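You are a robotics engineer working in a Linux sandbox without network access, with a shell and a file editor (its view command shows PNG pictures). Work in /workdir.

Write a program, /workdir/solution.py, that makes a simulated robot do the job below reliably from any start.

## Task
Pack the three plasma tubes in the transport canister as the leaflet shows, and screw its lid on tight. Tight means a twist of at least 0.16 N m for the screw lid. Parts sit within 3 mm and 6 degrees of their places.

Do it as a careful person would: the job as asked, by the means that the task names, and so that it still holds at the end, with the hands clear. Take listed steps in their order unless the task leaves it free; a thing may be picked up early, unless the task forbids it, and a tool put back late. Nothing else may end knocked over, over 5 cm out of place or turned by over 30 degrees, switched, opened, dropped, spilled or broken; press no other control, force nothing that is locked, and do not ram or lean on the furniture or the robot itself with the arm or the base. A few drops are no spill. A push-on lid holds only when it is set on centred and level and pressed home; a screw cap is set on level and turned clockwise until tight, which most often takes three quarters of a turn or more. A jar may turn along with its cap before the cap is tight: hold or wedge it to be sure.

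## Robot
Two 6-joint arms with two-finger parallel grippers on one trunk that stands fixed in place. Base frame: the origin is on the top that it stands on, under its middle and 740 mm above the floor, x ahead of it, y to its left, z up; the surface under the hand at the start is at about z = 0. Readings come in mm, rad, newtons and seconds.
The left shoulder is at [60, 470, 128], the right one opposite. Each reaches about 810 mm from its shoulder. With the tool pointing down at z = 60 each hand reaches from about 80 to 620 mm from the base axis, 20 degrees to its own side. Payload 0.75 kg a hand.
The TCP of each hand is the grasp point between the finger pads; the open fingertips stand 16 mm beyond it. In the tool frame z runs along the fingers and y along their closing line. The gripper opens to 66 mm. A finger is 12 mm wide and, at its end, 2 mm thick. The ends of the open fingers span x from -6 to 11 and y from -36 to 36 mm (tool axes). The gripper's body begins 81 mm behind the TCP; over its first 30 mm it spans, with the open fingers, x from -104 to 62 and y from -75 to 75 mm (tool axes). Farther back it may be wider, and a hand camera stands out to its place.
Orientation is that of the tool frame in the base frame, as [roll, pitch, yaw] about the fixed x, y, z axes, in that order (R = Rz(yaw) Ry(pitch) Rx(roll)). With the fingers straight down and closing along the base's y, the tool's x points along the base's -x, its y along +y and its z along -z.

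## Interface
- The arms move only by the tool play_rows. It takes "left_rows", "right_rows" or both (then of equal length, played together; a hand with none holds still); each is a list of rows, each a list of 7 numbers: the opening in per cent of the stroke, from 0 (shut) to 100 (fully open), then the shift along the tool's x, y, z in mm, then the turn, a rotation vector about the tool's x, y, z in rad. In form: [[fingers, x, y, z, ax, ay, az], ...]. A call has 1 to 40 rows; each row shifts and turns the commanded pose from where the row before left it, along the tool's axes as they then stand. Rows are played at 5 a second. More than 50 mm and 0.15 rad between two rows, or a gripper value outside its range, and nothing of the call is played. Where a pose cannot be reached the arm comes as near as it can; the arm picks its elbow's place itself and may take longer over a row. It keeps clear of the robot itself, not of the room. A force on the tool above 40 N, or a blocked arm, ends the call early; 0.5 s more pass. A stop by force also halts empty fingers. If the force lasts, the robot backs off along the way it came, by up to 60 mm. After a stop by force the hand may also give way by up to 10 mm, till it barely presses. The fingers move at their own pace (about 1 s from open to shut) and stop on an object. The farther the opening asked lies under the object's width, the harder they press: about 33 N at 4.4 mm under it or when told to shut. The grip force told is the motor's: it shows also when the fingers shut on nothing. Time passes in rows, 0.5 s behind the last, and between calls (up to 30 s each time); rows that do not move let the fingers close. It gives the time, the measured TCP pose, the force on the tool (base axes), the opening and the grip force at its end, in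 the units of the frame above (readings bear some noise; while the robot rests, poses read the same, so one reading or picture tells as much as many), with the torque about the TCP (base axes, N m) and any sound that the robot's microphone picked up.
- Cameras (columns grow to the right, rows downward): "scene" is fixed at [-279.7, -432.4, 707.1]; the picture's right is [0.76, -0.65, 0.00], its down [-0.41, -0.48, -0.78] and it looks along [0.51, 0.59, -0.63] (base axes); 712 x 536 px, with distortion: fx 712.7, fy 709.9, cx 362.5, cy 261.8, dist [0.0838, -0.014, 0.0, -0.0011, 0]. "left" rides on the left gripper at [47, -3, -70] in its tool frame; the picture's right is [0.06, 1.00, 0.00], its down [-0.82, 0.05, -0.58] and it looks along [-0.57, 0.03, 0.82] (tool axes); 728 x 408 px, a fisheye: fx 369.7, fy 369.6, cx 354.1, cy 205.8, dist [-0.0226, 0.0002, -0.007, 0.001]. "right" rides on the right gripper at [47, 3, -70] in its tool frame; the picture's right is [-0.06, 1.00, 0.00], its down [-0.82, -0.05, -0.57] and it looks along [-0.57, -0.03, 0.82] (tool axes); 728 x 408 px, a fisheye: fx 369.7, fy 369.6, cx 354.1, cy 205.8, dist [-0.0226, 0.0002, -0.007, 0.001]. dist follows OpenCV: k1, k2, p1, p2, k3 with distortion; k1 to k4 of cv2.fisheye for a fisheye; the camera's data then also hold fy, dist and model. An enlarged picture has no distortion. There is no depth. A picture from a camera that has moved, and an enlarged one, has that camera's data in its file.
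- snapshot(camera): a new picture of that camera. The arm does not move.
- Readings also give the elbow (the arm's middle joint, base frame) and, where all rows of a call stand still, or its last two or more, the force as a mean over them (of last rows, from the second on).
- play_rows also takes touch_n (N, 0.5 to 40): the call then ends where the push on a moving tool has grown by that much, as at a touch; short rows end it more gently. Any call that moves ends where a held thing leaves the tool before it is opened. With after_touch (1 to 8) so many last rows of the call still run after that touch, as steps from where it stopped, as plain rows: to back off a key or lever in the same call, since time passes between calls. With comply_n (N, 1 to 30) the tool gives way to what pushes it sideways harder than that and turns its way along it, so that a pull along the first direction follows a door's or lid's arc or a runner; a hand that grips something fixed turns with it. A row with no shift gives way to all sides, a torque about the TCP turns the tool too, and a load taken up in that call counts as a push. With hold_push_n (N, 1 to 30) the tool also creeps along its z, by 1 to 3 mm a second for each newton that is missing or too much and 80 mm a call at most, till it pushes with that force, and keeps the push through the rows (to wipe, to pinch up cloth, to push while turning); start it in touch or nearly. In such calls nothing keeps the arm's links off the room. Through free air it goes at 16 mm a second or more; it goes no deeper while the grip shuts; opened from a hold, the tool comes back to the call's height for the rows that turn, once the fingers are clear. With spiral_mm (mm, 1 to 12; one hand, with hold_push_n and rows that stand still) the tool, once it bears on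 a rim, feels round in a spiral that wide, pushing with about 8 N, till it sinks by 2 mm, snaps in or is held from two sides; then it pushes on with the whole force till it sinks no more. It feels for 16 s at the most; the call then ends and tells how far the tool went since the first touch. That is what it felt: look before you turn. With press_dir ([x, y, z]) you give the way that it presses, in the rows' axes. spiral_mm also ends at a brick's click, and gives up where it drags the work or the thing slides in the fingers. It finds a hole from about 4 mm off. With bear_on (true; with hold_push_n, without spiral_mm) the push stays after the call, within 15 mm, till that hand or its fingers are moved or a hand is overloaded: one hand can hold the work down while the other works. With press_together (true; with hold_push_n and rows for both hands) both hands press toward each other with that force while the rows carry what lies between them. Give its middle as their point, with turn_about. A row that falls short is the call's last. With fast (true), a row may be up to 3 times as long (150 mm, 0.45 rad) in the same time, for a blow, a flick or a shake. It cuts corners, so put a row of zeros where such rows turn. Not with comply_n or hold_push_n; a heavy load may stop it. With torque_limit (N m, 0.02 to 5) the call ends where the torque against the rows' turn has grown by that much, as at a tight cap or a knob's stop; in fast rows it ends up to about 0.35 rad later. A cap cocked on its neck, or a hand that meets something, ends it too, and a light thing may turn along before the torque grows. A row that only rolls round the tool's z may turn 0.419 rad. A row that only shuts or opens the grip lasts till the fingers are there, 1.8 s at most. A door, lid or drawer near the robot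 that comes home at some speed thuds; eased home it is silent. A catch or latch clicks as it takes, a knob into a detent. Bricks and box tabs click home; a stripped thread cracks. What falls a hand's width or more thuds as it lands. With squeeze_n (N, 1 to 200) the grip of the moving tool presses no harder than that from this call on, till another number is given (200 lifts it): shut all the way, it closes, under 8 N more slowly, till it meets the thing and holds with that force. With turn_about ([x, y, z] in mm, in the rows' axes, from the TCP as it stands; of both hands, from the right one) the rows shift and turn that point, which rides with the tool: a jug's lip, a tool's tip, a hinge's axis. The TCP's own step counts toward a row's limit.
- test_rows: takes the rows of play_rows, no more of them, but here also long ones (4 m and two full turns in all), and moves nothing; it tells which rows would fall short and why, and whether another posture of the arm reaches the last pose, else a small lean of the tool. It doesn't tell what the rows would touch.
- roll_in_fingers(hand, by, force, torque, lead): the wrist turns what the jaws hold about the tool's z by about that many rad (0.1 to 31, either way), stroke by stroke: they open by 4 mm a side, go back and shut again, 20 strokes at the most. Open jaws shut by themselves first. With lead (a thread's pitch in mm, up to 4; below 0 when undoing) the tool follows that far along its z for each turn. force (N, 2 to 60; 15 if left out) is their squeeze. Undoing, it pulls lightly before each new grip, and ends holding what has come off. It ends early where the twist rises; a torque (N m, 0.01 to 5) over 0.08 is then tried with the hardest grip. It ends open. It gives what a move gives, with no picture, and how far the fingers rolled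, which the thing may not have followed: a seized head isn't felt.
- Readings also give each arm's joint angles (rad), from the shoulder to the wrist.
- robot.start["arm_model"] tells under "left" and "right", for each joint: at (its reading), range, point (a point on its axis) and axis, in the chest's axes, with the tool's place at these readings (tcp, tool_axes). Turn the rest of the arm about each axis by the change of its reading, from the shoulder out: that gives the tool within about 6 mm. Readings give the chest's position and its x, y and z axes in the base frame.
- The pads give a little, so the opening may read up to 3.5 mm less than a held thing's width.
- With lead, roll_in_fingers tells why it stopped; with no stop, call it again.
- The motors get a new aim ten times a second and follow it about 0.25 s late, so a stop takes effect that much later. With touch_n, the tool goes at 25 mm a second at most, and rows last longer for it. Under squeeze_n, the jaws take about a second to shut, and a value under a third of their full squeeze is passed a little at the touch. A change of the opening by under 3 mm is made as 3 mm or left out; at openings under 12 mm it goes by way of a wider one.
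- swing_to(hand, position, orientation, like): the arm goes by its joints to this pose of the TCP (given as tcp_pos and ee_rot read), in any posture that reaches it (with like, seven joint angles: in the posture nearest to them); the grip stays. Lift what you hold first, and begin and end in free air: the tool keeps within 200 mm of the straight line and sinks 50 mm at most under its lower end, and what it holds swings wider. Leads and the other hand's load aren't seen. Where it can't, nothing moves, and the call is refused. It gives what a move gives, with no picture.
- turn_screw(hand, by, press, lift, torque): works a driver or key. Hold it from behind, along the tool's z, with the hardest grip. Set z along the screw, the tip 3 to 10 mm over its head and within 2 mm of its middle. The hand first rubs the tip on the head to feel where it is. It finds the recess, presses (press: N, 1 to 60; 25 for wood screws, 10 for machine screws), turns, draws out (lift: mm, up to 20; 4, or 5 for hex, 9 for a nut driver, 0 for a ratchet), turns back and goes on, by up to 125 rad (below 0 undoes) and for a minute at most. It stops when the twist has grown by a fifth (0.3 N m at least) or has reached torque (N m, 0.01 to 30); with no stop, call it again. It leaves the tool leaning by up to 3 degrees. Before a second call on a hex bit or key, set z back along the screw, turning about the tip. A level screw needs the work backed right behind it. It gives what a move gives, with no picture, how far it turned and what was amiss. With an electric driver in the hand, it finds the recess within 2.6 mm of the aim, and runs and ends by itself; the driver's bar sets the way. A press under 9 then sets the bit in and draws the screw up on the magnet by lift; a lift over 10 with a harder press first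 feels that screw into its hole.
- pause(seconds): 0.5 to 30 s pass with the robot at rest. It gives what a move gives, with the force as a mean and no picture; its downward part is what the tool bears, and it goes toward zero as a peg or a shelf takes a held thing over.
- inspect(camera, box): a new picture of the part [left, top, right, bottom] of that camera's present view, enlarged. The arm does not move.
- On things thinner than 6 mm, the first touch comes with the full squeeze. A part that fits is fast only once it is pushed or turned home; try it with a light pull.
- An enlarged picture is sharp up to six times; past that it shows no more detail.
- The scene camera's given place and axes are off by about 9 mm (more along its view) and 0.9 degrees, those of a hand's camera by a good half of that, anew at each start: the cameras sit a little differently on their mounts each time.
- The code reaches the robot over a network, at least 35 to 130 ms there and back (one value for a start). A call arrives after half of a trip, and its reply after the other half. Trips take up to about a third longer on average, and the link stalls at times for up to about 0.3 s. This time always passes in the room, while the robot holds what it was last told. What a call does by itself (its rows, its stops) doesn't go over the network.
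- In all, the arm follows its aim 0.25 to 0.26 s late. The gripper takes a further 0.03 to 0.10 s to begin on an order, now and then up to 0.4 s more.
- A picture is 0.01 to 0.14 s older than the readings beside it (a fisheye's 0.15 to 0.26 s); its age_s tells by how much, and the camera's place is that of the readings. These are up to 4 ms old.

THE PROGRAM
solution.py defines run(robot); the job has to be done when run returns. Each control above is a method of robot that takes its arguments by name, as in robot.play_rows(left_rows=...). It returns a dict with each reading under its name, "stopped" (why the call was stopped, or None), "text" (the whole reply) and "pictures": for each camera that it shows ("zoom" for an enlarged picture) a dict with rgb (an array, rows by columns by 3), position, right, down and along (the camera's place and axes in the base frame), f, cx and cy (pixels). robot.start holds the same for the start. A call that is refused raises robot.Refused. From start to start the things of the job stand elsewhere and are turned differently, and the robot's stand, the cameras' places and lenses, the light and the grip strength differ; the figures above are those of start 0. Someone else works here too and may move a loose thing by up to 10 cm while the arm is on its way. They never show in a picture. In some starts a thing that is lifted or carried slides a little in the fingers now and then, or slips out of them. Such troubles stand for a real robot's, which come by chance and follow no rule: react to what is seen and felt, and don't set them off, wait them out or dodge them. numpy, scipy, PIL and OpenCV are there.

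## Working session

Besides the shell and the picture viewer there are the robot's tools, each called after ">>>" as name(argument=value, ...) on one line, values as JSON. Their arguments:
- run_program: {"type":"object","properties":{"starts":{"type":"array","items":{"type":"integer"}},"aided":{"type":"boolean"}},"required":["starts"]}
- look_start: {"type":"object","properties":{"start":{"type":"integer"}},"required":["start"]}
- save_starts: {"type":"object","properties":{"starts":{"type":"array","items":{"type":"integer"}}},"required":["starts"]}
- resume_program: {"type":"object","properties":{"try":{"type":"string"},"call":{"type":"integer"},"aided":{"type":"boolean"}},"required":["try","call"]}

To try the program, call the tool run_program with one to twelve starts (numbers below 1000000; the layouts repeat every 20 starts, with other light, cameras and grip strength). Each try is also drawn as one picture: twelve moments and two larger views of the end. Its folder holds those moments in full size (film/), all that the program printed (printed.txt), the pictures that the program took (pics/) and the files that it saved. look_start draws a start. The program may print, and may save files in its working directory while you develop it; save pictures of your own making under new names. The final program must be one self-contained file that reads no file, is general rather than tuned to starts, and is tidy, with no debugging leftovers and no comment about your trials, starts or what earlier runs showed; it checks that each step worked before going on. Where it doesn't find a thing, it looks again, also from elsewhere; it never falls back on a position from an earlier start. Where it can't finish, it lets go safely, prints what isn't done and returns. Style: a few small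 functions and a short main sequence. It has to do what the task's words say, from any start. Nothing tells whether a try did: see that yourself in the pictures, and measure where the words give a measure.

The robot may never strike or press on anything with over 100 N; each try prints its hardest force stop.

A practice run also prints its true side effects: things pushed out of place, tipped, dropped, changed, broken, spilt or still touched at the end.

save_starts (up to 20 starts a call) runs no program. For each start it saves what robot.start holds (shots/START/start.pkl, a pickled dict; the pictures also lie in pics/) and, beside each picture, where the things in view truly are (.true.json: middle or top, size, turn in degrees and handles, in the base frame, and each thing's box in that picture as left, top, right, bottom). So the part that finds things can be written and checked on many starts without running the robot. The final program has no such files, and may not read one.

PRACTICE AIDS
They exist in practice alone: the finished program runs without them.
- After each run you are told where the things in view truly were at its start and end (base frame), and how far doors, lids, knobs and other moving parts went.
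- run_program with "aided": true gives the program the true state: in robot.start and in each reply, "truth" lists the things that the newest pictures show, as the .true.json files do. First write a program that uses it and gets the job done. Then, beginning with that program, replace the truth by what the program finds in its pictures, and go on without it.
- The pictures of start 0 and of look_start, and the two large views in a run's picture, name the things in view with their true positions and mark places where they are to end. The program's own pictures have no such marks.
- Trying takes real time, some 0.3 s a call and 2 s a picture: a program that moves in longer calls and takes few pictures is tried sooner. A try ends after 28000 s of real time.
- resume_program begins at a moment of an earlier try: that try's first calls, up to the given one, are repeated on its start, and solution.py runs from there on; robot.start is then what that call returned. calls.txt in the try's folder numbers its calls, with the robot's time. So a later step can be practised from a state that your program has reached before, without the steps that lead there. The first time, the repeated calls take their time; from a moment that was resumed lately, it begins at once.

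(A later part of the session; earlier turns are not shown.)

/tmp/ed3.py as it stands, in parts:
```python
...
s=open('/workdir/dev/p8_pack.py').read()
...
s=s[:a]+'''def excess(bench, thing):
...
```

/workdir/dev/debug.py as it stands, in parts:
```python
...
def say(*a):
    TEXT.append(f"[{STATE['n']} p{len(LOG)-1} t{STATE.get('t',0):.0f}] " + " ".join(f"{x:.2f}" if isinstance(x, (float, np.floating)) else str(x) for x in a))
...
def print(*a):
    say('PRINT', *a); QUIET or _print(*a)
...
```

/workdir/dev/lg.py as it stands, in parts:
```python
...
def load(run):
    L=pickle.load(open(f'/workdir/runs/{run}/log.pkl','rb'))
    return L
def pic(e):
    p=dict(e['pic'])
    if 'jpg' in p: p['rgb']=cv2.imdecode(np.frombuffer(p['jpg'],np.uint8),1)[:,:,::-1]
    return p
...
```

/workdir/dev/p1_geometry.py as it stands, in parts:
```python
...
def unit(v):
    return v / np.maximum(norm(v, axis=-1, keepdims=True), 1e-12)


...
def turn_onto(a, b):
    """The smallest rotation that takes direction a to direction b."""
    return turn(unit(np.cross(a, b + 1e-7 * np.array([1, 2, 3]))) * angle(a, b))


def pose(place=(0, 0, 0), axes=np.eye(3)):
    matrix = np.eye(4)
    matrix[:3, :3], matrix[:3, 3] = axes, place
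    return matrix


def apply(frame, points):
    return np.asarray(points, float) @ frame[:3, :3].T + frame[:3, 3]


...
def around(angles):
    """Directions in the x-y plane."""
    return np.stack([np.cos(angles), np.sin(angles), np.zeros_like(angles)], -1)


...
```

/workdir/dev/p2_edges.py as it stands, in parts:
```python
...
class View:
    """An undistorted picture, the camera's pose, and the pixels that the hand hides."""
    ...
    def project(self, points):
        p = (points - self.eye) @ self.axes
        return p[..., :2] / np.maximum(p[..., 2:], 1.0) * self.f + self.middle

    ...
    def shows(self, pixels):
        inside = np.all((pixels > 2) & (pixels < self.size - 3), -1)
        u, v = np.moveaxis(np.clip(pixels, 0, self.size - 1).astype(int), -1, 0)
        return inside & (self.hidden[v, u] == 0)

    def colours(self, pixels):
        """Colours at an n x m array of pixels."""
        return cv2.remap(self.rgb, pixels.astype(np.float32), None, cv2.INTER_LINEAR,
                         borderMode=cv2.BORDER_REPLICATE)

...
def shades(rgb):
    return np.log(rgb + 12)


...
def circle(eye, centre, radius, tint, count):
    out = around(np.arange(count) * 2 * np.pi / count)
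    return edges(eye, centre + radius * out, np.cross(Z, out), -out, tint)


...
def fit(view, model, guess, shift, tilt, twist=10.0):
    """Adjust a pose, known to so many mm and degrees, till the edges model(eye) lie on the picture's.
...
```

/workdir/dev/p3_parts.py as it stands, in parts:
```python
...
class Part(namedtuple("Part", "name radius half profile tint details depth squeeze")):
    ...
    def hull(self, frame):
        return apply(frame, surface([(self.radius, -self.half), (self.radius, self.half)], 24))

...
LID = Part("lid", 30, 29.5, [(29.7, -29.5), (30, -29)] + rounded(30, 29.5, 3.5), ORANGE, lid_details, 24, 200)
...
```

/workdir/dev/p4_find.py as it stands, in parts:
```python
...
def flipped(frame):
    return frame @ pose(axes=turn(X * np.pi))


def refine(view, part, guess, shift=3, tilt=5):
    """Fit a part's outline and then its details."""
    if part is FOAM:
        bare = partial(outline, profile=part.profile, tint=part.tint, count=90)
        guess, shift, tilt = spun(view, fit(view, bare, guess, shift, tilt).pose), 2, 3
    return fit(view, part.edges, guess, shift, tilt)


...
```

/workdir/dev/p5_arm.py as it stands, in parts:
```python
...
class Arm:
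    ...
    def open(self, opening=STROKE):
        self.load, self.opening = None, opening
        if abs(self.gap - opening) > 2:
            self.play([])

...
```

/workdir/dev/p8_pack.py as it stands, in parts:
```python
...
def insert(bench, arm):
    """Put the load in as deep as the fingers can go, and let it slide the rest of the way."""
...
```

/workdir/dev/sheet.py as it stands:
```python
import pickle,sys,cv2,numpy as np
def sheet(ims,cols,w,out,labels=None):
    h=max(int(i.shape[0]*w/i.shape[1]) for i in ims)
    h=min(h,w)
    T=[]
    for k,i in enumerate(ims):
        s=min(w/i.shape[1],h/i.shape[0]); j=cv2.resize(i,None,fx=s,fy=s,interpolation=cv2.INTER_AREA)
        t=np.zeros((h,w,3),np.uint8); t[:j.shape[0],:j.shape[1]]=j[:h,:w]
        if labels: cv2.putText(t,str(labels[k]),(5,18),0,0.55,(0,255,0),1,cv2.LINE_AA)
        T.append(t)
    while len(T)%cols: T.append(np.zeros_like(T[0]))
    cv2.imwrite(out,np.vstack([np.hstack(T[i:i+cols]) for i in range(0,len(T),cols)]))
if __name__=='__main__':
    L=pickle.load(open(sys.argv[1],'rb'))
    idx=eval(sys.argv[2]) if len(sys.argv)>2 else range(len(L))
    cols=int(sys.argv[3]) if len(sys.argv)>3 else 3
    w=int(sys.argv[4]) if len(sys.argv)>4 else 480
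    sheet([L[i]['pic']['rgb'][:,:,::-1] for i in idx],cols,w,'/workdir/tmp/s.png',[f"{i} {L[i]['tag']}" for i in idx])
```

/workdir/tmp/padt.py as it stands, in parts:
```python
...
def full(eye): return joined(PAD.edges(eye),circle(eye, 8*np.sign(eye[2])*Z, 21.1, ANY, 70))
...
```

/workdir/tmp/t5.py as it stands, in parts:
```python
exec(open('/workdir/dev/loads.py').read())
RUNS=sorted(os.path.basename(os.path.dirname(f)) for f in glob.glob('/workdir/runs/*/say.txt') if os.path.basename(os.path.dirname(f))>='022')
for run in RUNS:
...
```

```bash
cd /workdir && cat dev/p2_edges.py dev/p3_parts.py dev/p4_find.py; cat dev/multi.py dev/lg.py
```

```text
# ---------------------------------------------------------------- edge fitting

BRIGHT = np.array([1, 1, 1]) / 3          # tints: weights on the logarithms of red, green, blue
DARK = -BRIGHT
YELLOW = np.array([-1.2, 2.2, -1.0])
ORANGE = np.array([1.0, -0.6, -0.4])
PURPLE = np.array([0.6, -1.2, 0.6])
TAN = np.array([1.0, 0, -1.0])
ANY = np.zeros(3)                         # an edge between any two colours

Edges = namedtuple("Edges", "points normals tints")
Fit = namedtuple("Fit", "pose share visible")


class View:
    """An undistorted picture, the camera's pose, and the pixels that the hand hides."""

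    def __init__(self, picture, camera):
        self.rgb = cv2.GaussianBlur(picture["rgb"].astype(np.float32), (0, 0), 1.0)
        self.f, self.middle = picture["f"], np.array([picture["cx"], picture["cy"]])
        self.eye, self.axes = camera[:3, 3], camera[:3, :3]
        self.size = np.array(self.rgb.shape[1::-1])
        self.hidden = np.zeros(self.rgb.shape[:2], np.uint8)

    def project(self, points):
        p = (points - self.eye) @ self.axes
        return p[..., :2] / np.maximum(p[..., 2:], 1.0) * self.f + self.middle

    def ray(self, pixel):
        pixel = (np.asarray(pixel, float) - self.middle) / self.f
        return unit(np.concatenate([pixel, np.ones_like(pixel[..., :1])], -1) @ self.axes.T)

    def scale(self, point):
        """Pixels to the mm near a point."""
        return self.f / max((point - self.eye) @ self.axes[:, 2], 20.0)

    def hide(self, points, grow=4):
        ahead = points[(points - self.eye) @ self.axes[:, 2] > 10]
        if len(ahead):
            hull = cv2.convexHull(np.clip(self.project(ahead), -2e4, 2e4).astype(np.int32))
            cv2.fillConvexPoly(self.hidden, hull, 1)
            cv2.polylines(self.hidden, [hull], True, 1, 2 * grow)

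    def shows(self, pixels):
        inside = np.all((pixels > 2) & (pixels < self.size - 3), -1)
        u, v = np.moveaxis(np.clip(pixels, 0, self.size - 1).astype(int), -1, 0)
        return inside & (self.hidden[v, u] == 0)

    def colours(self, pixels):
        """Colours at an n x m array of pixels."""
        return cv2.remap(self.rgb, pixels.astype(np.float32), None, cv2.INTER_LINEAR,
                         borderMode=cv2.BORDER_REPLICATE)

    def tint_at(self, points, tint):
        """A tint's strength at an n x m array of points; not a number where they are hidden."""
        pixels = self.project(points)
        return np.where(self.shows(pixels), shades(self.colours(pixels)) @ tint, np.nan)


def shades(rgb):
    return np.log(rgb + 12)


def edges(eye, points, tangents, inward, tint):
    """Edge points with the outward normals of their planes of sight; the tint lies inward."""
    normals = unit(np.cross(points - eye, tangents))
    normals *= -np.sign(np.sum(normals * inward, -1, keepdims=True))
    return Edges(points, normals, np.tile(tint, (len(points), 1)))


def joined(*lists):
    return Edges(*map(np.vstack, zip(*lists)))


def only(model, keep):
    return Edges(*(values[keep] for values in model))


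def line(eye, a, b, inward, tint, count):
    return edges(eye, np.linspace(a, b, count), b - a, inward, tint)


def circle(eye, centre, radius, tint, count):
    out = around(np.arange(count) * 2 * np.pi / count)
    return edges(eye, centre + radius * out, np.cross(Z, out), -out, tint)


def near_side(eye, model):
    """Which points on a cylinder round the z axis have their wall turned toward the eye."""
    return np.sum((eye - model.points)[:, :2] * model.points[:, :2], 1) > 0


def surface(profile, count=72):
    """Points on the solid of revolution of a list of (radius, height)."""
    out = around(np.arange(count) * 2 * np.pi / count)
    return np.vstack([radius * out + height * Z for radius, height in profile])


def outline(eye, profile, tint, count):
    """Evenly spaced points on the silhouette of a convex solid of revolution."""
    points = surface(profile)
    middle = points.mean(0)
    seen = (points - eye) @ turn_onto(Z, middle - eye)
    flat = seen[:, :2] / np.maximum(seen[:, 2:], 1.0)
    hull = cv2.convexHull(flat.astype(np.float32), returnPoints=False)[:, 0]
    hull = np.r_[hull, hull[0]]
    along = np.r_[0, np.cumsum(norm(np.diff(flat[hull], axis=0), axis=1))] + 1e-9 * np.arange(len(hull))
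    index = np.interp((np.arange(count) + 0.5) / count * along[-1], along, np.arange(len(hull)))
    first, second = points[hull[index.astype(int)]], points[hull[index.astype(int) + 1]]
    samples = first + index[:, None] % 1 * (second - first)
    return edges(eye, samples, second - first, middle - samples, tint)


def falls(model, change):
    """How much each edge point's tint falls off, given changes of colour with the points last but one."""
    return np.where(model.tints.any(1), np.sum(change * model.tints, -1), np.abs(change).mean(-1))


def search(view, model, reach):
    """For each edge point, how far along its normal its tint falls off most, in pixels."""
    pixels, across = view.project(model.points), unit((model.normals @ view.axes)[:, :2])
    steps = np.arange(-np.ceil(reach) - 4, np.ceil(reach) + 4.1, 0.5)
    track = pixels[:, None] + across[:, None] * steps[:, None]
    rgb = view.colours(track)
    change, steps = shades(rgb[:, :-8]) - shades(rgb[:, 8:]), steps[4:-4]
    fall = falls(model, change.swapaxes(0, 1)).T * view.shows(track[:, 4:-4])
    best = np.argmax(fall * np.exp(-0.5 * (steps / reach) ** 2), 1)
    slope = norm(rgb[:, 2:-6] - rgb[:, 6:-2], axis=-1)
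    weight = slope ** 4 * (np.abs(steps - steps[best, None]) <= 2) + 1e-9
    clear = fall[np.arange(len(best)), best] > 0.05
    return weight @ steps / weight.sum(1), across, clear & view.shows(pixels)


def fit(view, model, guess, shift, tilt, twist=10.0):
    """Adjust a pose, known to so many mm and degrees, till the edges model(eye) lie on the picture's.

    Gives it with the share of the visible edge points that match and the share that is visible.
    """
    spread, x = np.array([shift, shift, shift, tilt, tilt, twist], float), np.zeros(6)
    scale = view.scale(guess[:3, 3])
    reach, close = np.clip(shift * scale, 3, 40), max(1.5, 0.4 * scale)
    for width in np.r_[np.geomspace(reach, close + 1, int(2 + 2 * np.log2(reach))), close + 1]:
        frame = nudged(guess, x)
        local = model(apply(inv(frame), view.eye))
        placed = Edges(apply(frame, local.points), local.normals @ frame[:3, :3].T, local.tints)
        miss, across, good = search(view, placed, width)
        pixels, step = view.project(placed.points), np.zeros(6)
        slopes = np.array([np.sum((view.project(apply(nudged(guess, x + dx), local.points)) - pixels) * across, 1)
                           for dx in 0.01 * np.eye(6)]).T / 0.01
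        for tolerance in (width, width / 2, width / 3, width / 3):
            weight = good / (1 + ((miss - slopes @ step) / tolerance) ** 2) ** 2 / (1 + width / 3) ** 2
            step = np.linalg.solve(slopes.T * weight @ slopes + np.diag(spread ** -2),
                                   slopes.T @ (weight * miss) - x / spread ** 2)
        x = x + step
    matched, visible = good / (1 + ((miss - slopes @ step) / close) ** 4), view.shows(pixels)
    return Fit(nudged(guess, x), matched.sum() / max(visible.sum(), 1), visible.mean())


def best_shift(view, model, guess, shifts, width=1.5):
    """The guess, shifted to where the model's tints fall off most within so many mm, and how much."""
    local = model(apply(inv(guess), view.eye))
    across = unit((local.normals @ guess[:3, :3].T @ view.axes)[:, :2]) * width * view.scale(guess[:3, 3])
    pixels = view.project(apply(guess, local.points) + shifts[:, None])
    change = shades(view.colours(pixels - across)) - shades(view.colours(pixels + across))
    scores = np.mean(np.tanh(3 * falls(local, change)) * view.shows(pixels), 1)
    return shifted(guess, shifts[np.argmax(scores)]), scores.max()


def likeliest(scored, count):
    """The best few of some poses with scores."""
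    return [guess for guess, _ in sorted(scored, key=lambda pair: -pair[1])[:count]]


# ---------------------------------------------------------------- the parts

class Part(namedtuple("Part", "name radius half profile tint details depth squeeze")):
    """A round part. Its origin is its middle, and its z axis points to the end that belongs on top.

    The profile is that of its tinted piece. It is gripped depth mm below its top with squeeze newtons.
    """

    def edges(self, eye):
        return joined(outline(eye, self.profile, self.tint, 90), *self.details(eye))

    def hull(self, frame):
        return apply(frame, surface([(self.radius, -self.half), (self.radius, self.half)], 24))

    def foot(self, frame):
        """The height of its lowest point."""
        return self.hull(frame)[:, 2].min()

    @property
    def size(self):
        return np.hypot(self.radius, self.half)

    @property
    def opening(self):
        return min(2 * self.radius + 14, STROKE)

    @property
    def patch(self):
        """The middle of its tinted piece, along its axis."""
        return (self.profile[0][1] + self.profile[-1][1]) / 2


def rounded(radius, top, bevel):
    return [(radius - bevel * (1 - np.cos(a)), top - bevel * (1 - np.sin(a))) for a in np.linspace(0, np.pi / 2, 4)]


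def canister_details(eye):
    return [circle(eye, 30 * Z, 23.5, DARK, 70)]


def pad_details(eye):
    shoulder_line = circle(eye, 6.5 * np.sign(eye[2]) * Z, 22.45, ANY, 50)
    return [only(shoulder_line, near_side(eye, shoulder_line))]


def foam_holes(eye):
    return [circle(eye, (hole - 0.5 * Z) * [1, 1, np.sign(eye[2])], 6.75, DARK, 16) for hole in HOLES]


def foam_details(eye):
    return foam_holes(eye) if abs(eye[2]) - 25 > 0.4 * norm(eye) else []


def tube_details(eye, low):
    body = outline(eye, [(6.5, 23)] + [(r, -z) for r, z in rounded(6.5, 40.5, 6.5)], ANY, 90)
    body.tints[body.points[:, 2] < -18] = TAN
    return [only(body, (body.points[:, 2] > low) & (body.points[:, 2] < 14))]


def lid_details(eye):
    return [circle(eye, -28.5 * Z, 27.2, DARK, 40)] if eye[2] < -29.5 - 0.3 * norm(eye) else []


def sheet_edges(eye):
    sides = zip(SHEET, np.roll(SHEET, 1, 0))
    return joined(*(line(eye, a, b, SHEET.mean(0) - (a + b) / 2, BRIGHT, 30) for a, b in sides))


SHEET = np.array([[0, -210, 2], [0, 210, 2], [151, 210, 263], [151, -210, 263.0]])     # the leaflet, leaning back
HOLES = 12 * around(np.arange(3) * 2 * np.pi / 3) + 25 * Z
CAP = [(7, 23.5), (7.8, 24.5)] + rounded(7.8, 40.5, 2)
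CANISTER = Part("canister", 26.5, 31, [(26.5, -31), (26.5, 31)], ANY, canister_details, 20, 20)
PAD = Part("pad", 22.5, 8, [(21, -8), (22.45, -6.5), (22.45, 6.5), (21, 8)], YELLOW, pad_details, 9.5, 5)
FOAM = Part("foam insert", 22.5, 25, [(22.45, -25), (22.45, 25)], DARK, foam_details, 12, 8)
TUBE = Part("tube", 8, 40.5, CAP, 0.6 * PURPLE + 0.35 * DARK, partial(tube_details, low=-41), 14, 12)
RACKED_TUBE = TUBE._replace(details=partial(tube_details, low=-10))
LID = Part("lid", 30, 29.5, [(29.7, -29.5), (30, -29)] + rounded(30, 29.5, 3.5), ORANGE, lid_details, 24, 200)

# Heights of the middles of the packed parts, and of the lid when set on and when screwed down.
PAD_HOME, FOAM_HOME, TUBE_HOME, LID_SET_ON, LID_HOME = 12.0, 45.0, 60.5, 86.0, 79.7
THREAD = 0.52                              # mm of travel to a rad


# ---------------------------------------------------------------- finding parts in a picture

def leaning(tilt, count):
    """Axes that lean by so many degrees, all round."""
    return list(around(np.arange(count) * 2 * np.pi / count) * np.sin(tilt * DEG) + Z * np.cos(tilt * DEG))


# A way for a part to lie about: its possible axes, the height of its tinted piece, and how that looks from
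# above: at a height (level), a tint is stronger on one circle (inner) than on another (outer).
# A part that is perched lies on the canister.
Lie = namedtuple("Lie", "part axes height level tint inner outer perched", defaults=[False])
STANDING = [Z] + leaning(11, 6) + leaning(22, 10)
LOOSE_CANISTER = Lie(CANISTER, [Z], 31, 62, BRIGHT, 25, 20.5)
LOOSE_PAD = Lie(PAD, STANDING + leaning(33, 12), 17, 20, YELLOW, 12, 33)
LOOSE_FOAM = Lie(FOAM, STANDING + leaning(90, 30)[:15], 27, 30, DARK, 15, 40)
LOOSE_LID = Lie(LID, STANDING + leaning(90, 30)[:15], 35, 35, ORANGE, 18, 52)
STANDING_TUBE = Lie(RACKED_TUBE, [Z], 80, 80, PURPLE, 3, 17)
FALLEN_TUBE = Lie(TUBE, leaning(90, 48), 12, 12, PURPLE, 3, 17)
PAD_ON_RIM = LOOSE_PAD._replace(height=66, level=70, perched=True)
FOAM_ON_RIM = LOOSE_FOAM._replace(axes=STANDING, height=80, level=84, perched=True)
TUBE_ON_FOAM = STANDING_TUBE._replace(height=142, level=142, perched=True)
LID_ON_TUBES = LOOSE_LID._replace(axes=STANDING, height=115, level=115, perched=True)
LID_ON_CANISTER = LOOSE_LID._replace(axes=[Z], height=83, level=83, perched=True)
RING = around(np.arange(8) * np.pi / 4)
TABLE = np.moveaxis(np.mgrid[-70:370:2.0, -480:480:2.0, 0:1][..., 0], 0, -1)


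def spots(view, lie):
    """Places where the picture looks as if a part lay there, the likeliest first."""
    score, places = 0, TABLE + lie.level * Z
    for out in around(np.arange(16) * np.pi / 8):
        inner, outer = (view.tint_at(places + radius * out, lie.tint) for radius in (lie.inner, lie.outer))
        score += np.nan_to_num(np.tanh(2 * (inner - outer))) / 16
    score = cv2.GaussianBlur(score, (0, 0), abs(lie.outer - lie.inner) / 10)
    peaks = (score > 0.25) & (score == cv2.dilate(score, np.ones((21, 21)))) & (places[..., 0] < 350)
    return (TABLE + lie.height * Z)[peaks][np.argsort(-score[peaks])]


def boards(view):
    """Where the table is covered by the tan boards. What lies in a shadow is bluer as well as darker."""
    tan = view.tint_at(TABLE + 10 * Z, TAN + 0.3 * DARK)
    covered = np.nan_to_num(tan - np.nanmedian(tan[20:150, 80:400])) > 0.09
    covered = cv2.morphologyEx(covered.astype(np.uint8), cv2.MORPH_OPEN, np.ones((7, 7), np.uint8))
    return cv2.dilate(covered, np.ones((5, 5), np.uint8)) > 0


def find_sheet(view):
    """Fit the leaflet, which stands behind the work and faces the robot."""
    shifts = np.mgrid[-120:121:8, -280:281:8, 0:1].reshape(3, -1).T
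    guesses = [best_shift(view, sheet_edges, shifted(spin(yaw * DEG), 320 * X), shifts, 6) for yaw in range(-40, 41, 4)]
    fits = [fit(view, sheet_edges, guess, 8, 1, 3) for guess in likeliest(guesses, 8)]
    return max(fits, key=lambda found: found.share + 0.5 * found.visible)


def purple_caps(view, foam):
    """How purple the picture is over each hole of the foam, where a packed tube has its cap."""
    caps = HOLES[:, None] + 6 * RING + (TUBE_HOME + TUBE.half - FOAM_HOME - FOAM.half) * Z
    return np.nan_to_num(view.tint_at(apply(foam, caps), PURPLE)).mean(1)


def spun(view, foam, filled=0):
    """The foam's pose, turned till its free holes lie on dark spots and the filled ones under purple ones."""
    holes = (HOLES[:, None] + 4.5 * RING) * [1, 1, np.sign(apply(inv(foam), view.eye)[2])]

    def score(frame):
        dark = np.nan_to_num(view.tint_at(apply(frame, holes), DARK) + 5).mean(1)
        return dark[filled:].sum() / max(3 - filled, 1) + purple_caps(view, frame)[:filled].sum()
    return max((foam @ spin(a * DEG) for a in (range(-180, 180, 2) if filled else range(-60, 60, 2))), key=score)


def packed_edges(eye, filled):
    """The edges of the foam's free holes, and of the caps over its filled ones."""
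    middles = HOLES[:filled] + (TUBE_HOME - FOAM_HOME - FOAM.half) * Z
    caps = [outline(eye - middle, CAP, TUBE.tint, 30) for middle in middles]
    caps = [cap._replace(points=cap.points + middle) for cap, middle in zip(caps, middles)]
    return joined(*caps, *foam_holes(eye)[filled:])


def flipped(frame):
    return frame @ pose(axes=turn(X * np.pi))


def refine(view, part, guess, shift=3, tilt=5):
    """Fit a part's outline and then its details."""
    if part is FOAM:
        bare = partial(outline, profile=part.profile, tint=part.tint, count=90)
        guess, shift, tilt = spun(view, fit(view, bare, guess, shift, tilt).pose), 2, 3
    return fit(view, part.edges, guess, shift, tilt)


def scan(view, lie, spot, reach):
    """The likeliest pose of a part that lies within reach of a spot."""
    part = lie.part
    model = partial(outline, profile=part.profile, tint=part.tint, count=60) if part in (FOAM, LID) else part.edges
    guesses = [best_shift(view, model, pose(spot - axis * part.patch, turn_onto(Z, axis)), grid(reach, 2))
               for axis in lie.axes]
    fits = [refine(view, part, guess, 4, 8) for guess in likeliest(guesses, 5)]
    return max(fits, key=lambda found: found.share).pose


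def pad_tilt(view, found):
    """The pad's outline fits more than one tilt; the edge of its face tells them apart."""
    def with_face(eye):
        return joined(PAD.edges(eye), circle(eye, PAD.half * np.sign(eye[2]) * Z, 21.1, ANY, 70))
    place = found.pose[:3, 3]
    axes = [found.pose[:3, 2]] + [turn_onto(Z, view.eye - place) @ axis for axis in leaning(12, 8) + leaning(26, 8)]
    fits = [fit(view, PAD.edges, pose(place, turn_onto(Z, axis)), 2, 6) for axis in axes]
    return max(fits, key=lambda rough: fit(view, with_face, rough.pose, 0.3, 3).share)


def right_way_up(view, part, found):
    """Tell the lid's open end from its top; of pad and foam, either end may be on top."""
    def merit(lid):                        # it tells more if the mouth's inner edge matches too
        return lid.share + 0.13 * len(lid_details(apply(inv(lid.pose), view.eye))) + 0.03 * (lid is found)
    if part is LID:
        return max(found, refine(view, part, flipped(found.pose)), key=merit)
    if part is PAD:
        found = pad_tilt(view, found)
    if part in (PAD, FOAM) and found.pose[2, 2] < 0:
        return found._replace(pose=flipped(found.pose))
    return found


import sys; sys.path.insert(0,'/workdir/dev')
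import lg
from sheet import sheet
ims=[];lab=[]
for a in sys.argv[3:]:
    run,idx=a.split(':'); import glob; run=glob.glob(f'/workdir/runs/{run.replace("_","_start")}')[0].split('/')[-1]; L=lg.load(run)
    for i in map(int,idx.split(',')):
        e=L[i]; e['fits']=sorted(e['fits'][-5:],key=lambda f:f[1])[-1:] if len(e['fits'])==5 else e['fits'][-1:]
        ims.append(lg.draw(e)); lab.append(f"{run} {i} "+" ".join(f"{s:.2f}" for _,s in e['fits']))
sheet(ims,int(sys.argv[1]),int(sys.argv[2]),'/workdir/tmp/s.png',lab)
import pickle,sys,cv2,numpy as np
sys.path.insert(0,'/workdir/dev')
from sheet import sheet
def load(run):
    L=pickle.load(open(f'/workdir/runs/{run}/log.pkl','rb'))
    return L
def pic(e):
    p=dict(e['pic'])
    if 'jpg' in p: p['rgb']=cv2.imdecode(np.frombuffer(p['jpg'],np.uint8),1)[:,:,::-1]
    return p
def draw(e,fits=True,gain=True):
    im=pic(e)['rgb'][:,:,::-1].copy()
    if gain:
        g=np.clip(170/np.percentile(im,90),1,3); im=np.clip(im*g,0,255).astype(np.uint8)
    if fits:
        for k,(px,sh) in enumerate(e.get('fits',[])[-fits if fits is not True else 0:]):
            c=(0,255,0) if sh>0.6 else (0,0,255)
            for u,v in px:
                if abs(u)<5000 and abs(v)<5000: cv2.circle(im,(int(u*8),int(v*8)),10,c,-1,cv2.LINE_AA,3)
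    return im
if __name__=='__main__':
    L=load(sys.argv[1])
    idx=eval(sys.argv[2]) if len(sys.argv)>2 else range(len(L))
    idx=[i for i in idx if i<len(L)]
    cols=int(sys.argv[3]) if len(sys.argv)>3 else 4
    w=int(sys.argv[4]) if len(sys.argv)>4 else 400
    f=int(sys.argv[5]) if len(sys.argv)>5 else True
    sheet([draw(L[i],f) for i in idx],cols,w,'/workdir/tmp/s.png',[f"{i} n{L[i]['n']} {L[i]['cam'][0]} "+" ".join(f"{s:.2f}" for _,s in L[i]['fits'][-4:]) for i in idx])
```

```bash
cd /workdir && python3 dev/multi.py 3 520 049_0:63,64,65,67,68,70,73,75,66
```

```text
(no output)
```

View /workdir/tmp/s.png

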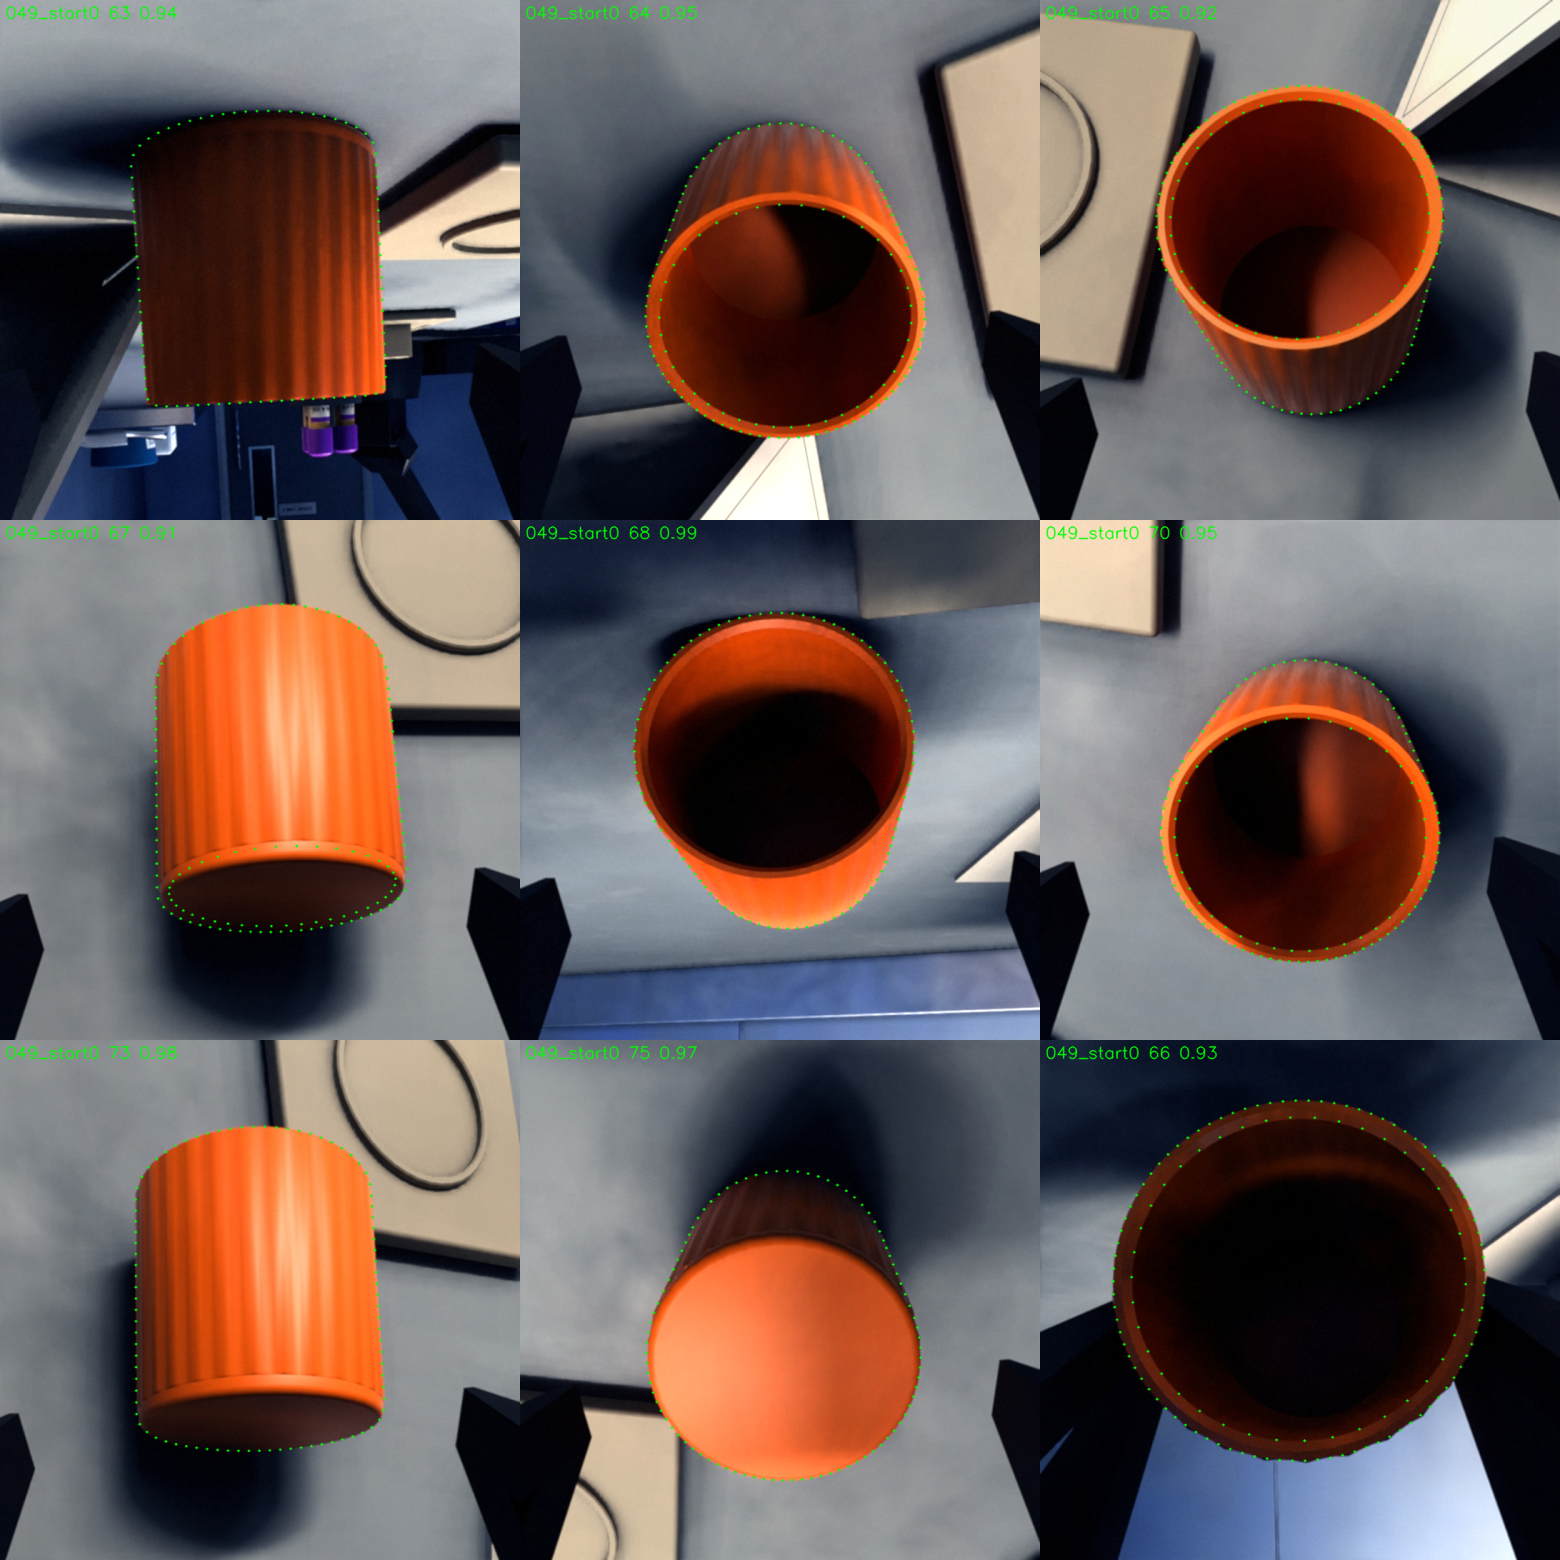

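```bash
cd /workdir && cat dev/p1_geometry.py && ls runs | sed 's/_start.*//' | uniq -c | tr '\n' ' ' && grep -l "see lid" runs/*/say.txt | wc -l && cat runs/*/say.txt | grep -c "see lid" && cat runs/*/say.txt | grep "see lid" | grep -c FLIP; du -sh runs; df -h . | tail -1
```

```text
"""Pack pad, foam insert and three plasma tubes in the canister and screw its lid on.

Lengths are in mm, angles in rad. A pose is a 4 x 4 matrix in the base frame. Every part is
a cylinder whose outline is fitted to the edges in the pictures of the hand cameras.
"""
import itertools
from collections import namedtuple
from contextlib import suppress
from functools import partial

import cv2
import numpy as np
from numpy.linalg import inv, norm
from scipy.optimize import least_squares
from scipy.spatial.transform import Rotation

X, Y, Z = np.eye(3)
DEG = np.pi / 180


class Failed(Exception):
    """A step could not be done."""


class Missing(Failed):
    """A thing has been lost, or is not found."""


# ---------------------------------------------------------------- geometry

def unit(v):
    return v / np.maximum(norm(v, axis=-1, keepdims=True), 1e-12)


def angle(a, b):
    return np.arccos(np.clip(unit(a) @ unit(b), -1, 1))


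def turn(vector):
    """Rotation matrix of a rotation vector."""
    return cv2.Rodrigues(np.array(vector, float))[0]


def turn_of(matrix):
    return Rotation.from_matrix(matrix).as_rotvec()


def turn_onto(a, b):
    """The smallest rotation that takes direction a to direction b."""
    return turn(unit(np.cross(a, b + 1e-7 * np.array([1, 2, 3]))) * angle(a, b))


def pose(place=(0, 0, 0), axes=np.eye(3)):
    matrix = np.eye(4)
    matrix[:3, :3], matrix[:3, 3] = axes, place
    return matrix


def apply(frame, points):
    return np.asarray(points, float) @ frame[:3, :3].T + frame[:3, 3]


def shifted(frame, shift):
    return pose(frame[:3, 3] + shift, frame[:3, :3])


def spin(yaw):
    return pose(axes=turn(Z * yaw))


def downward(yaw, pitch=0.0):
    """Axes of a tool that points down; pitch swings its fingers toward its camera's side."""
    return turn(Z * yaw) @ np.diag([-1.0, 1, -1]) @ turn(Y * pitch)


def nudged(frame, x):
    """A pose shifted by x[:3] and turned by x[3:] degrees, in its own axes."""
    return frame @ pose(x[:3], turn(x[3:] * DEG))


def around(angles):
    """Directions in the x-y plane."""
    return np.stack([np.cos(angles), np.sin(angles), np.zeros_like(angles)], -1)


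def grid(reach, step, heights=(0,)):
    """Shifts on a square grid, at some heights."""
    along = np.arange(-reach, reach + 0.1, step)
    return np.stack(np.meshgrid(along, along, heights), -1).reshape(-1, 3)


def realigned(old, new):
    """A round part's new pose, with its old turn about its own axis."""
    return pose(new[:3, 3], turn_onto(old[:3, 2], new[:3, 2]) @ old[:3, :3])


# ---------------------------------------------------------------- arm model

SIDES = {"left": -1, "right": 1}
UPPER_ARM, FOREARM, HAND, ELBOW_BEND = 305.9, 300.0, 199.75, 0.196
JOINT_LOW = np.array([-3.0, -1.7, 0.52, -2.9, -1.7, -2.95])
JOINT_HIGH = np.array([3.0, 1.15, 2.95, 2.9, 2.1, 2.95])
STIFFNESS = np.array([43, 265, 227, 10, 37, 10.0])        # of the joints, in N m to a rad
FRICTION = 1e-3 * np.array([[-2, -37, -14.5, -3.7, -2.5, -3], [2.8, -2.5, -1.2, 3, 5.6, 3.6]])
STROKE = 66.0
TIP = 16.0                                 # the fingertips' place along the tool's z
PAD_X = 3.5                                # the middle of the finger pads along the tool's x
FLANGE = np.array([[0, 0, 1.0], [0, 1, 0], [-1, 0, 0]])


def shoulder(side):
    return np.array([60, -470 * side, 128.0])


def tool_pose(side, q):
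    """Forward kinematics of the six joints."""
    waist = turn(Z * side * q[0])
    fore = waist @ turn(Y * (q[1] + q[2] - np.pi / 2))
    axes = fore @ turn(X * side * q[3]) @ turn(Y * q[4]) @ turn(X * side * q[5]) @ FLANGE
    upper = waist @ turn(Y * (q[1] + ELBOW_BEND))
    return pose(shoulder(side) + UPPER_ARM * upper[:, 2] + FOREARM * fore[:, 0] + HAND * axes[:, 2], axes)


def joints_for(side, frame, bend=1):
    """Inverse kinematics, with the elbow up and the wrist bent down (1) or up (-1)."""
    wrist = frame[:3, 3] - HAND * frame[:3, 2] - shoulder(side)
    wrist *= min(1, 600 / norm(wrist))
    heading, out, span = np.arctan2(wrist[1], wrist[0]), np.hypot(*wrist[:2]), norm(wrist)
    cosine = (UPPER_ARM ** 2 + span ** 2 - FOREARM ** 2) / (2 * UPPER_ARM * span)
    lean = np.arctan2(out, wrist[2]) - np.arccos(np.clip(cosine, -1, 1))
    dip = np.arctan2(UPPER_ARM * np.cos(lean) - wrist[2], out - UPPER_ARM * np.sin(lean))
    m = (turn(Z * heading) @ turn(Y * dip)).T @ frame[:3, :3] @ FLANGE.T
    return np.array([side * heading, lean - ELBOW_BEND, dip + np.pi / 2 - lean + ELBOW_BEND,
                     side * np.arctan2(bend * m[1, 0], -bend * m[2, 0]), bend * np.arccos(np.clip(m[0, 0], -1, 1)),
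                     side * np.arctan2(bend * m[0, 1], bend * m[0, 2])])


def friction(q):
    """By how much a joint's command has to lead it to turn it back (first row) or on (second row)."""
    out = UPPER_ARM * np.sin(q[1] + ELBOW_BEND) + FOREARM * np.sin(q[1] + q[2])
    return FRICTION - np.outer([8.8e-5, 2.4e-5], np.eye(6)[1]) * (out - 400)     # the shoulder's grows with its load


def slack(q):
    """How far the joints are from their limits, from a straight wrist, and the hand from the forearm."""
    return min(*(q - JOINT_LOW), *(JOINT_HIGH - q), abs(q[4]) - 0.3, max(1.85 - q[4], 2.3 - abs(q[5])))


def camera_mount(side):
    """The hand camera's given pose in the tool frame."""
    along = unit(np.array([-0.574, -0.034 * side, 0.818]))
    down = unit(np.cross(along, [-0.0596 * side, 0.9982, 0]))
    return pose([47.2, 2.9 * side, -69.7 + 0.25 * side], np.c_[np.cross(down, along), down, along])


      1 002       1 003       1 004       1 005       3 007       2 008       2 009       3 010       1 011       1 012       1 013       1 014       3 015       1 016       1 017       1 018       1 019       1 020       1 021      10 022      10 023       1 024       1 025       1 026       1 027       4 028       8 029       1 030       1 031      12 032      12 033       2 034      12 035       3 036       1 037      12 038       6 039      12 040      12 041       8 042       8 043       8 044      10 045      10 046       6 047       8 048       6 049 141
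821
41
11G	runs
/dev/vda        252G   13G   69G  16% /
```

```bash
cd /workdir && cat > dev/t_lidset.py <<'EOF'
"""collect lid sightings: picture, camera, fitted pose"""
import sys,pickle,glob,re; sys.path.insert(0,'/workdir/dev')
exec(''.join(open(f).read() for f in sorted(glob.glob('/workdir/dev/p[1-4]_*.py'))))
out=[]
for f in sorted(glob.glob('/workdir/runs/*/say.txt')):
    rows=[m for m in re.finditer(r'\[\d+ p(\d+)[^\]]*\]\s+see lid \[(.*?)\] ax\[(.*?)\] ([\d.]+) ([\d.]+)(.*)',open(f).read())]
    if not rows: continue
    try: L=pickle.load(open(f.replace('say.txt','log.pkl'),'rb'))
    except Exception: continue
    for m in rows:
        e=L[int(m[1])]
        if float(m[4])<0.7 or 'view' not in e: continue
        T=pose(np.array(m[2].split(),float),turn_onto(Z,unit(np.array(m[3].split(),float))))
        out.append(dict(run=f.split('/')[-2],p=int(m[1]),pic=e['pic'],cam=pose(e['view']['eye'],e['view']['axes']),hidden=e.get('hidden'),T=T,share=float(m[4]),rest=m[6],step=e['step']))
pickle.dump(out,open('/workdir/tmp/lids.pkl','wb')); print(len(out))
EOF
time python3 dev/t_lidset.py; ls -la tmp/lids.pkl; cat dev/sheet.py
```

```text
748
-rw-r--r-- 1 agent agent 102786271 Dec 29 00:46 tmp/lids.pkl
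import pickle,sys,cv2,numpy as np
def sheet(ims,cols,w,out,labels=None):
    h=max(int(i.shape[0]*w/i.shape[1]) for i in ims)
    h=min(h,w)
    T=[]
    for k,i in enumerate(ims):
        s=min(w/i.shape[1],h/i.shape[0]); j=cv2.resize(i,None,fx=s,fy=s,interpolation=cv2.INTER_AREA)
        t=np.zeros((h,w,3),np.uint8); t[:j.shape[0],:j.shape[1]]=j[:h,:w]
        if labels: cv2.putText(t,str(labels[k]),(5,18),0,0.55,(0,255,0),1,cv2.LINE_AA)
        T.append(t)
    while len(T)%cols: T.append(np.zeros_like(T[0]))
    cv2.imwrite(out,np.vstack([np.hstack(T[i:i+cols]) for i in range(0,len(T),cols)]))
if __name__=='__main__':
    L=pickle.load(open(sys.argv[1],'rb'))
    idx=eval(sys.argv[2]) if len(sys.argv)>2 else range(len(L))
    cols=int(sys.argv[3]) if len(sys.argv)>3 else 3
    w=int(sys.argv[4]) if len(sys.argv)>4 else 480
    sheet([L[i]['pic']['rgb'][:,:,::-1] for i in idx],cols,w,'/workdir/tmp/s.png',[f"{i} {L[i]['tag']}" for i in idx])
real	0m4.360s
user	0m2.141s
sys	0m1.397s
```

```bash
cd /workdir && cat > dev/t_lidfeat.py <<'EOF'
import sys,pickle,glob,re; sys.path.insert(0,'/workdir/dev')
exec(''.join(open(f).read() for f in sorted(glob.glob('/workdir/dev/p[1-4]_*.py'))))
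import lg
D=pickle.load(open('/workdir/tmp/lids.pkl','rb')); out=[]
def mk(d):
    v=View(lg.pic(d),d['cam'])
    if d['hidden'] is not None:
        h,w=v.hidden.shape; hs=((h+3)//4,(w+3)//4)
        v.hidden=cv2.resize(np.unpackbits(d['hidden'])[:hs[0]*hs[1]].reshape(hs),(hs[1]*4,hs[0]*4),interpolation=0)[:h,:w].copy()
    return v
if __name__=='__main__':
  for i,d in enumerate(D):
    v=mk(d); T=d['T']; e=apply(inv(T),v.eye); said_mouth=e[2]<0
    top=flipped(T) if said_mouth else T
    bare=partial(outline,profile=LID.profile,tint=LID.tint,count=90)
    a=fit(v,bare,top,2,3); b=fit(v,bare,flipped(top),2,3); c=refine(v,LID,flipped(top))
    e=apply(inv(b.pose),v.eye)+29.5*Z; facing=-e[2]/norm(e)
    ring=around(np.arange(48)*np.pi/24)
    R=np.arange(0,30.1,0.5); P=apply(b.pose,R[:,None,None]*ring-29.5*Z)
    px=v.project(P); S=shades(v.colours(px)); S[~v.shows(px)]=np.nan
    lo=np.maximum(v.project(apply(T,LID.hull(pose()))).min(0)-20,0).astype(int); hi=(v.project(apply(T,LID.hull(pose()))).max(0)+20).astype(int)
    crop=lg.pic(d)['rgb'][lo[1]:hi[1],lo[0]:hi[0],::-1]; crop=cv2.resize(crop,(200,200),interpolation=cv2.INTER_AREA)
    out.append(dict(run=d['run'],p=d['p'],rest=d['rest'],said=said_mouth,facing=facing,S=S,a=a.share,b=b.share,c=c.share,crop=crop,up=abs(T[2,2])))
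  pickle.dump(out,open('/workdir/tmp/lidfeat.pkl','wb'))
EOF
time python3 dev/t_lidfeat.py && cat > tmp/pl.py <<'EOF'
import pickle,numpy as np,warnings; warnings.simplefilter('ignore')
F=pickle.load(open('/workdir/tmp/lidfeat.pkl','rb'))
import cv2
im=np.full((800,1600,3),255,np.uint8)
for i,f in enumerate(F):
    S=f['S'][...,0]   # red
    step=np.nanmedian(S[57]-S[51]); spread=np.nanpercentile(S[:49],90)-np.nanpercentile(S[:49],10)
    dark=np.nanmedian(S[57])-np.nanpercentile(S[:49],15)
    f.update(step=step,spread=spread,dark=dark)
    if not np.isfinite(step): continue
    c=(0,0,255) if f['said'] else (255,0,0)
    cv2.circle(im,(int(200+f['facing']*550),int(600-step*250)),3,c,-1)
    cv2.circle(im,(int(1000+f['facing']*550),int(600-dark*250)),3,c,-1)
for x0 in 200,1000:
    for t in np.arange(-0.3,1.01,0.1): cv2.putText(im,f"{t:.1f}",(int(x0+t*550)-10,790),0,0.4,(0,0,0))
    for t in np.arange(-0.6,2.4,0.2): cv2.putText(im,f"{t:.1f}",(x0-190,int(600-t*250)),0,0.4,(0,0,0))
cv2.imwrite('/workdir/tmp/s.png',im); pickle.dump(F,open('/workdir/tmp/lidfeat.pkl','wb'))
EOF
python3 tmp/pl.py
```

```text
real	0m44.338s
user	0m43.236s
sys	0m0.886s
```

View /workdir/tmp/s.png

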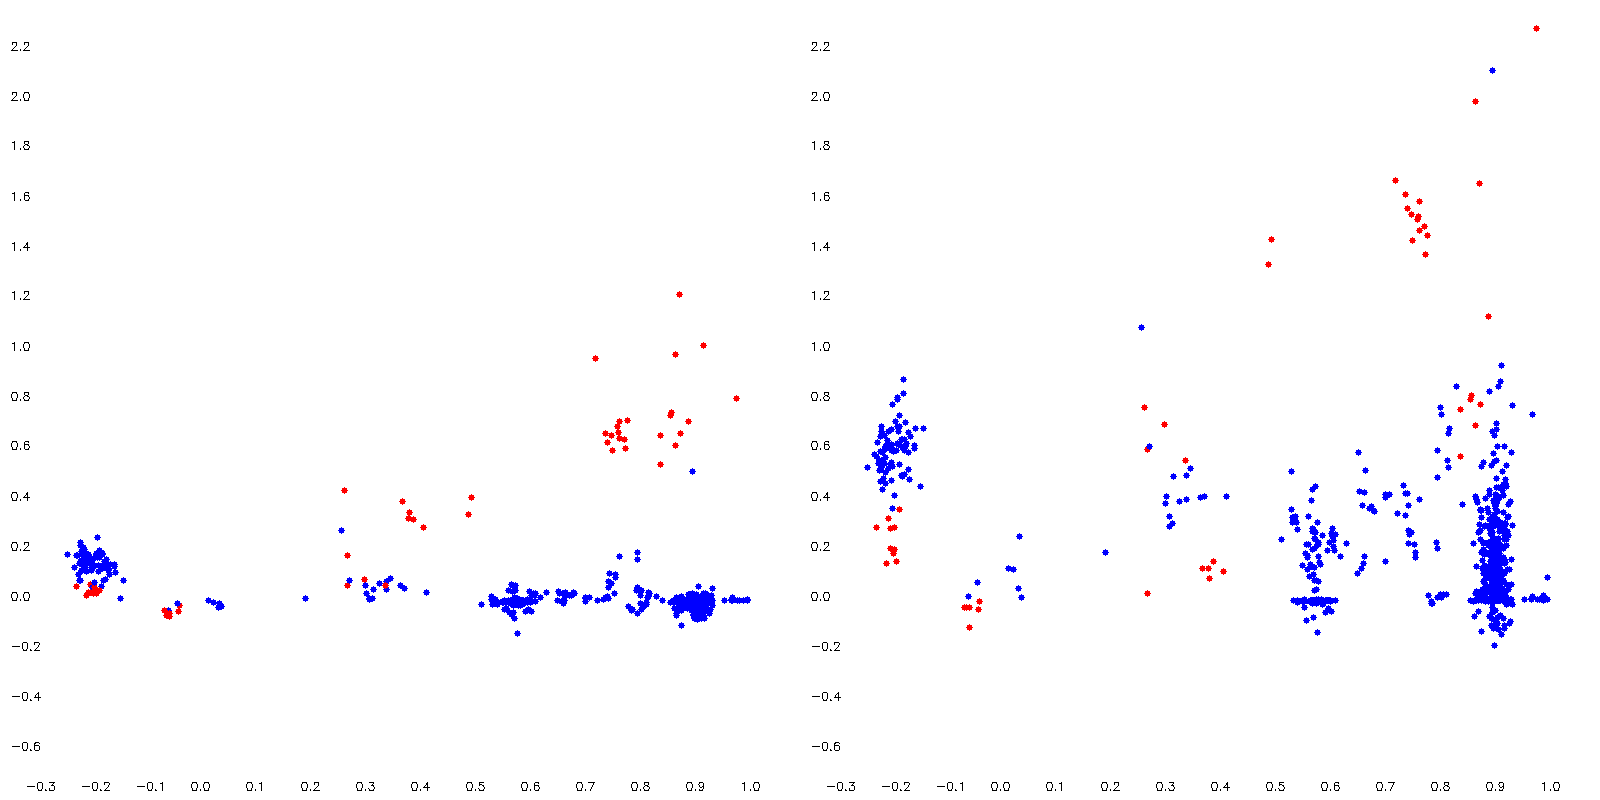

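```bash
cd /workdir && cat > tmp/pl2.py <<'EOF'
import pickle,numpy as np,sys,cv2; sys.path.insert(0,'/workdir/dev')
from sheet import sheet
F=pickle.load(open('/workdir/tmp/lidfeat.pkl','rb'))
G=sorted([f for f in F if f['facing']>0.12 and (f['said'] or f['step']>0.06 or f['facing']<0.3) and f['step']<0.62],key=lambda f:f['step'])
g=lambda im: np.clip(im*np.clip(200/np.percentile(im,95),1,3),0,255).astype(np.uint8)
sheet([g(f['crop']) for f in G],7,200,'/workdir/tmp/s.png',[f"{f['step']:.2f} f{f['facing']:.2f} {'M' if f['said'] else 'T'} {f['run'][:3]}" for f in G]); print(len(G))
EOF
python3 tmp/pl2.py
```

```text
32
```

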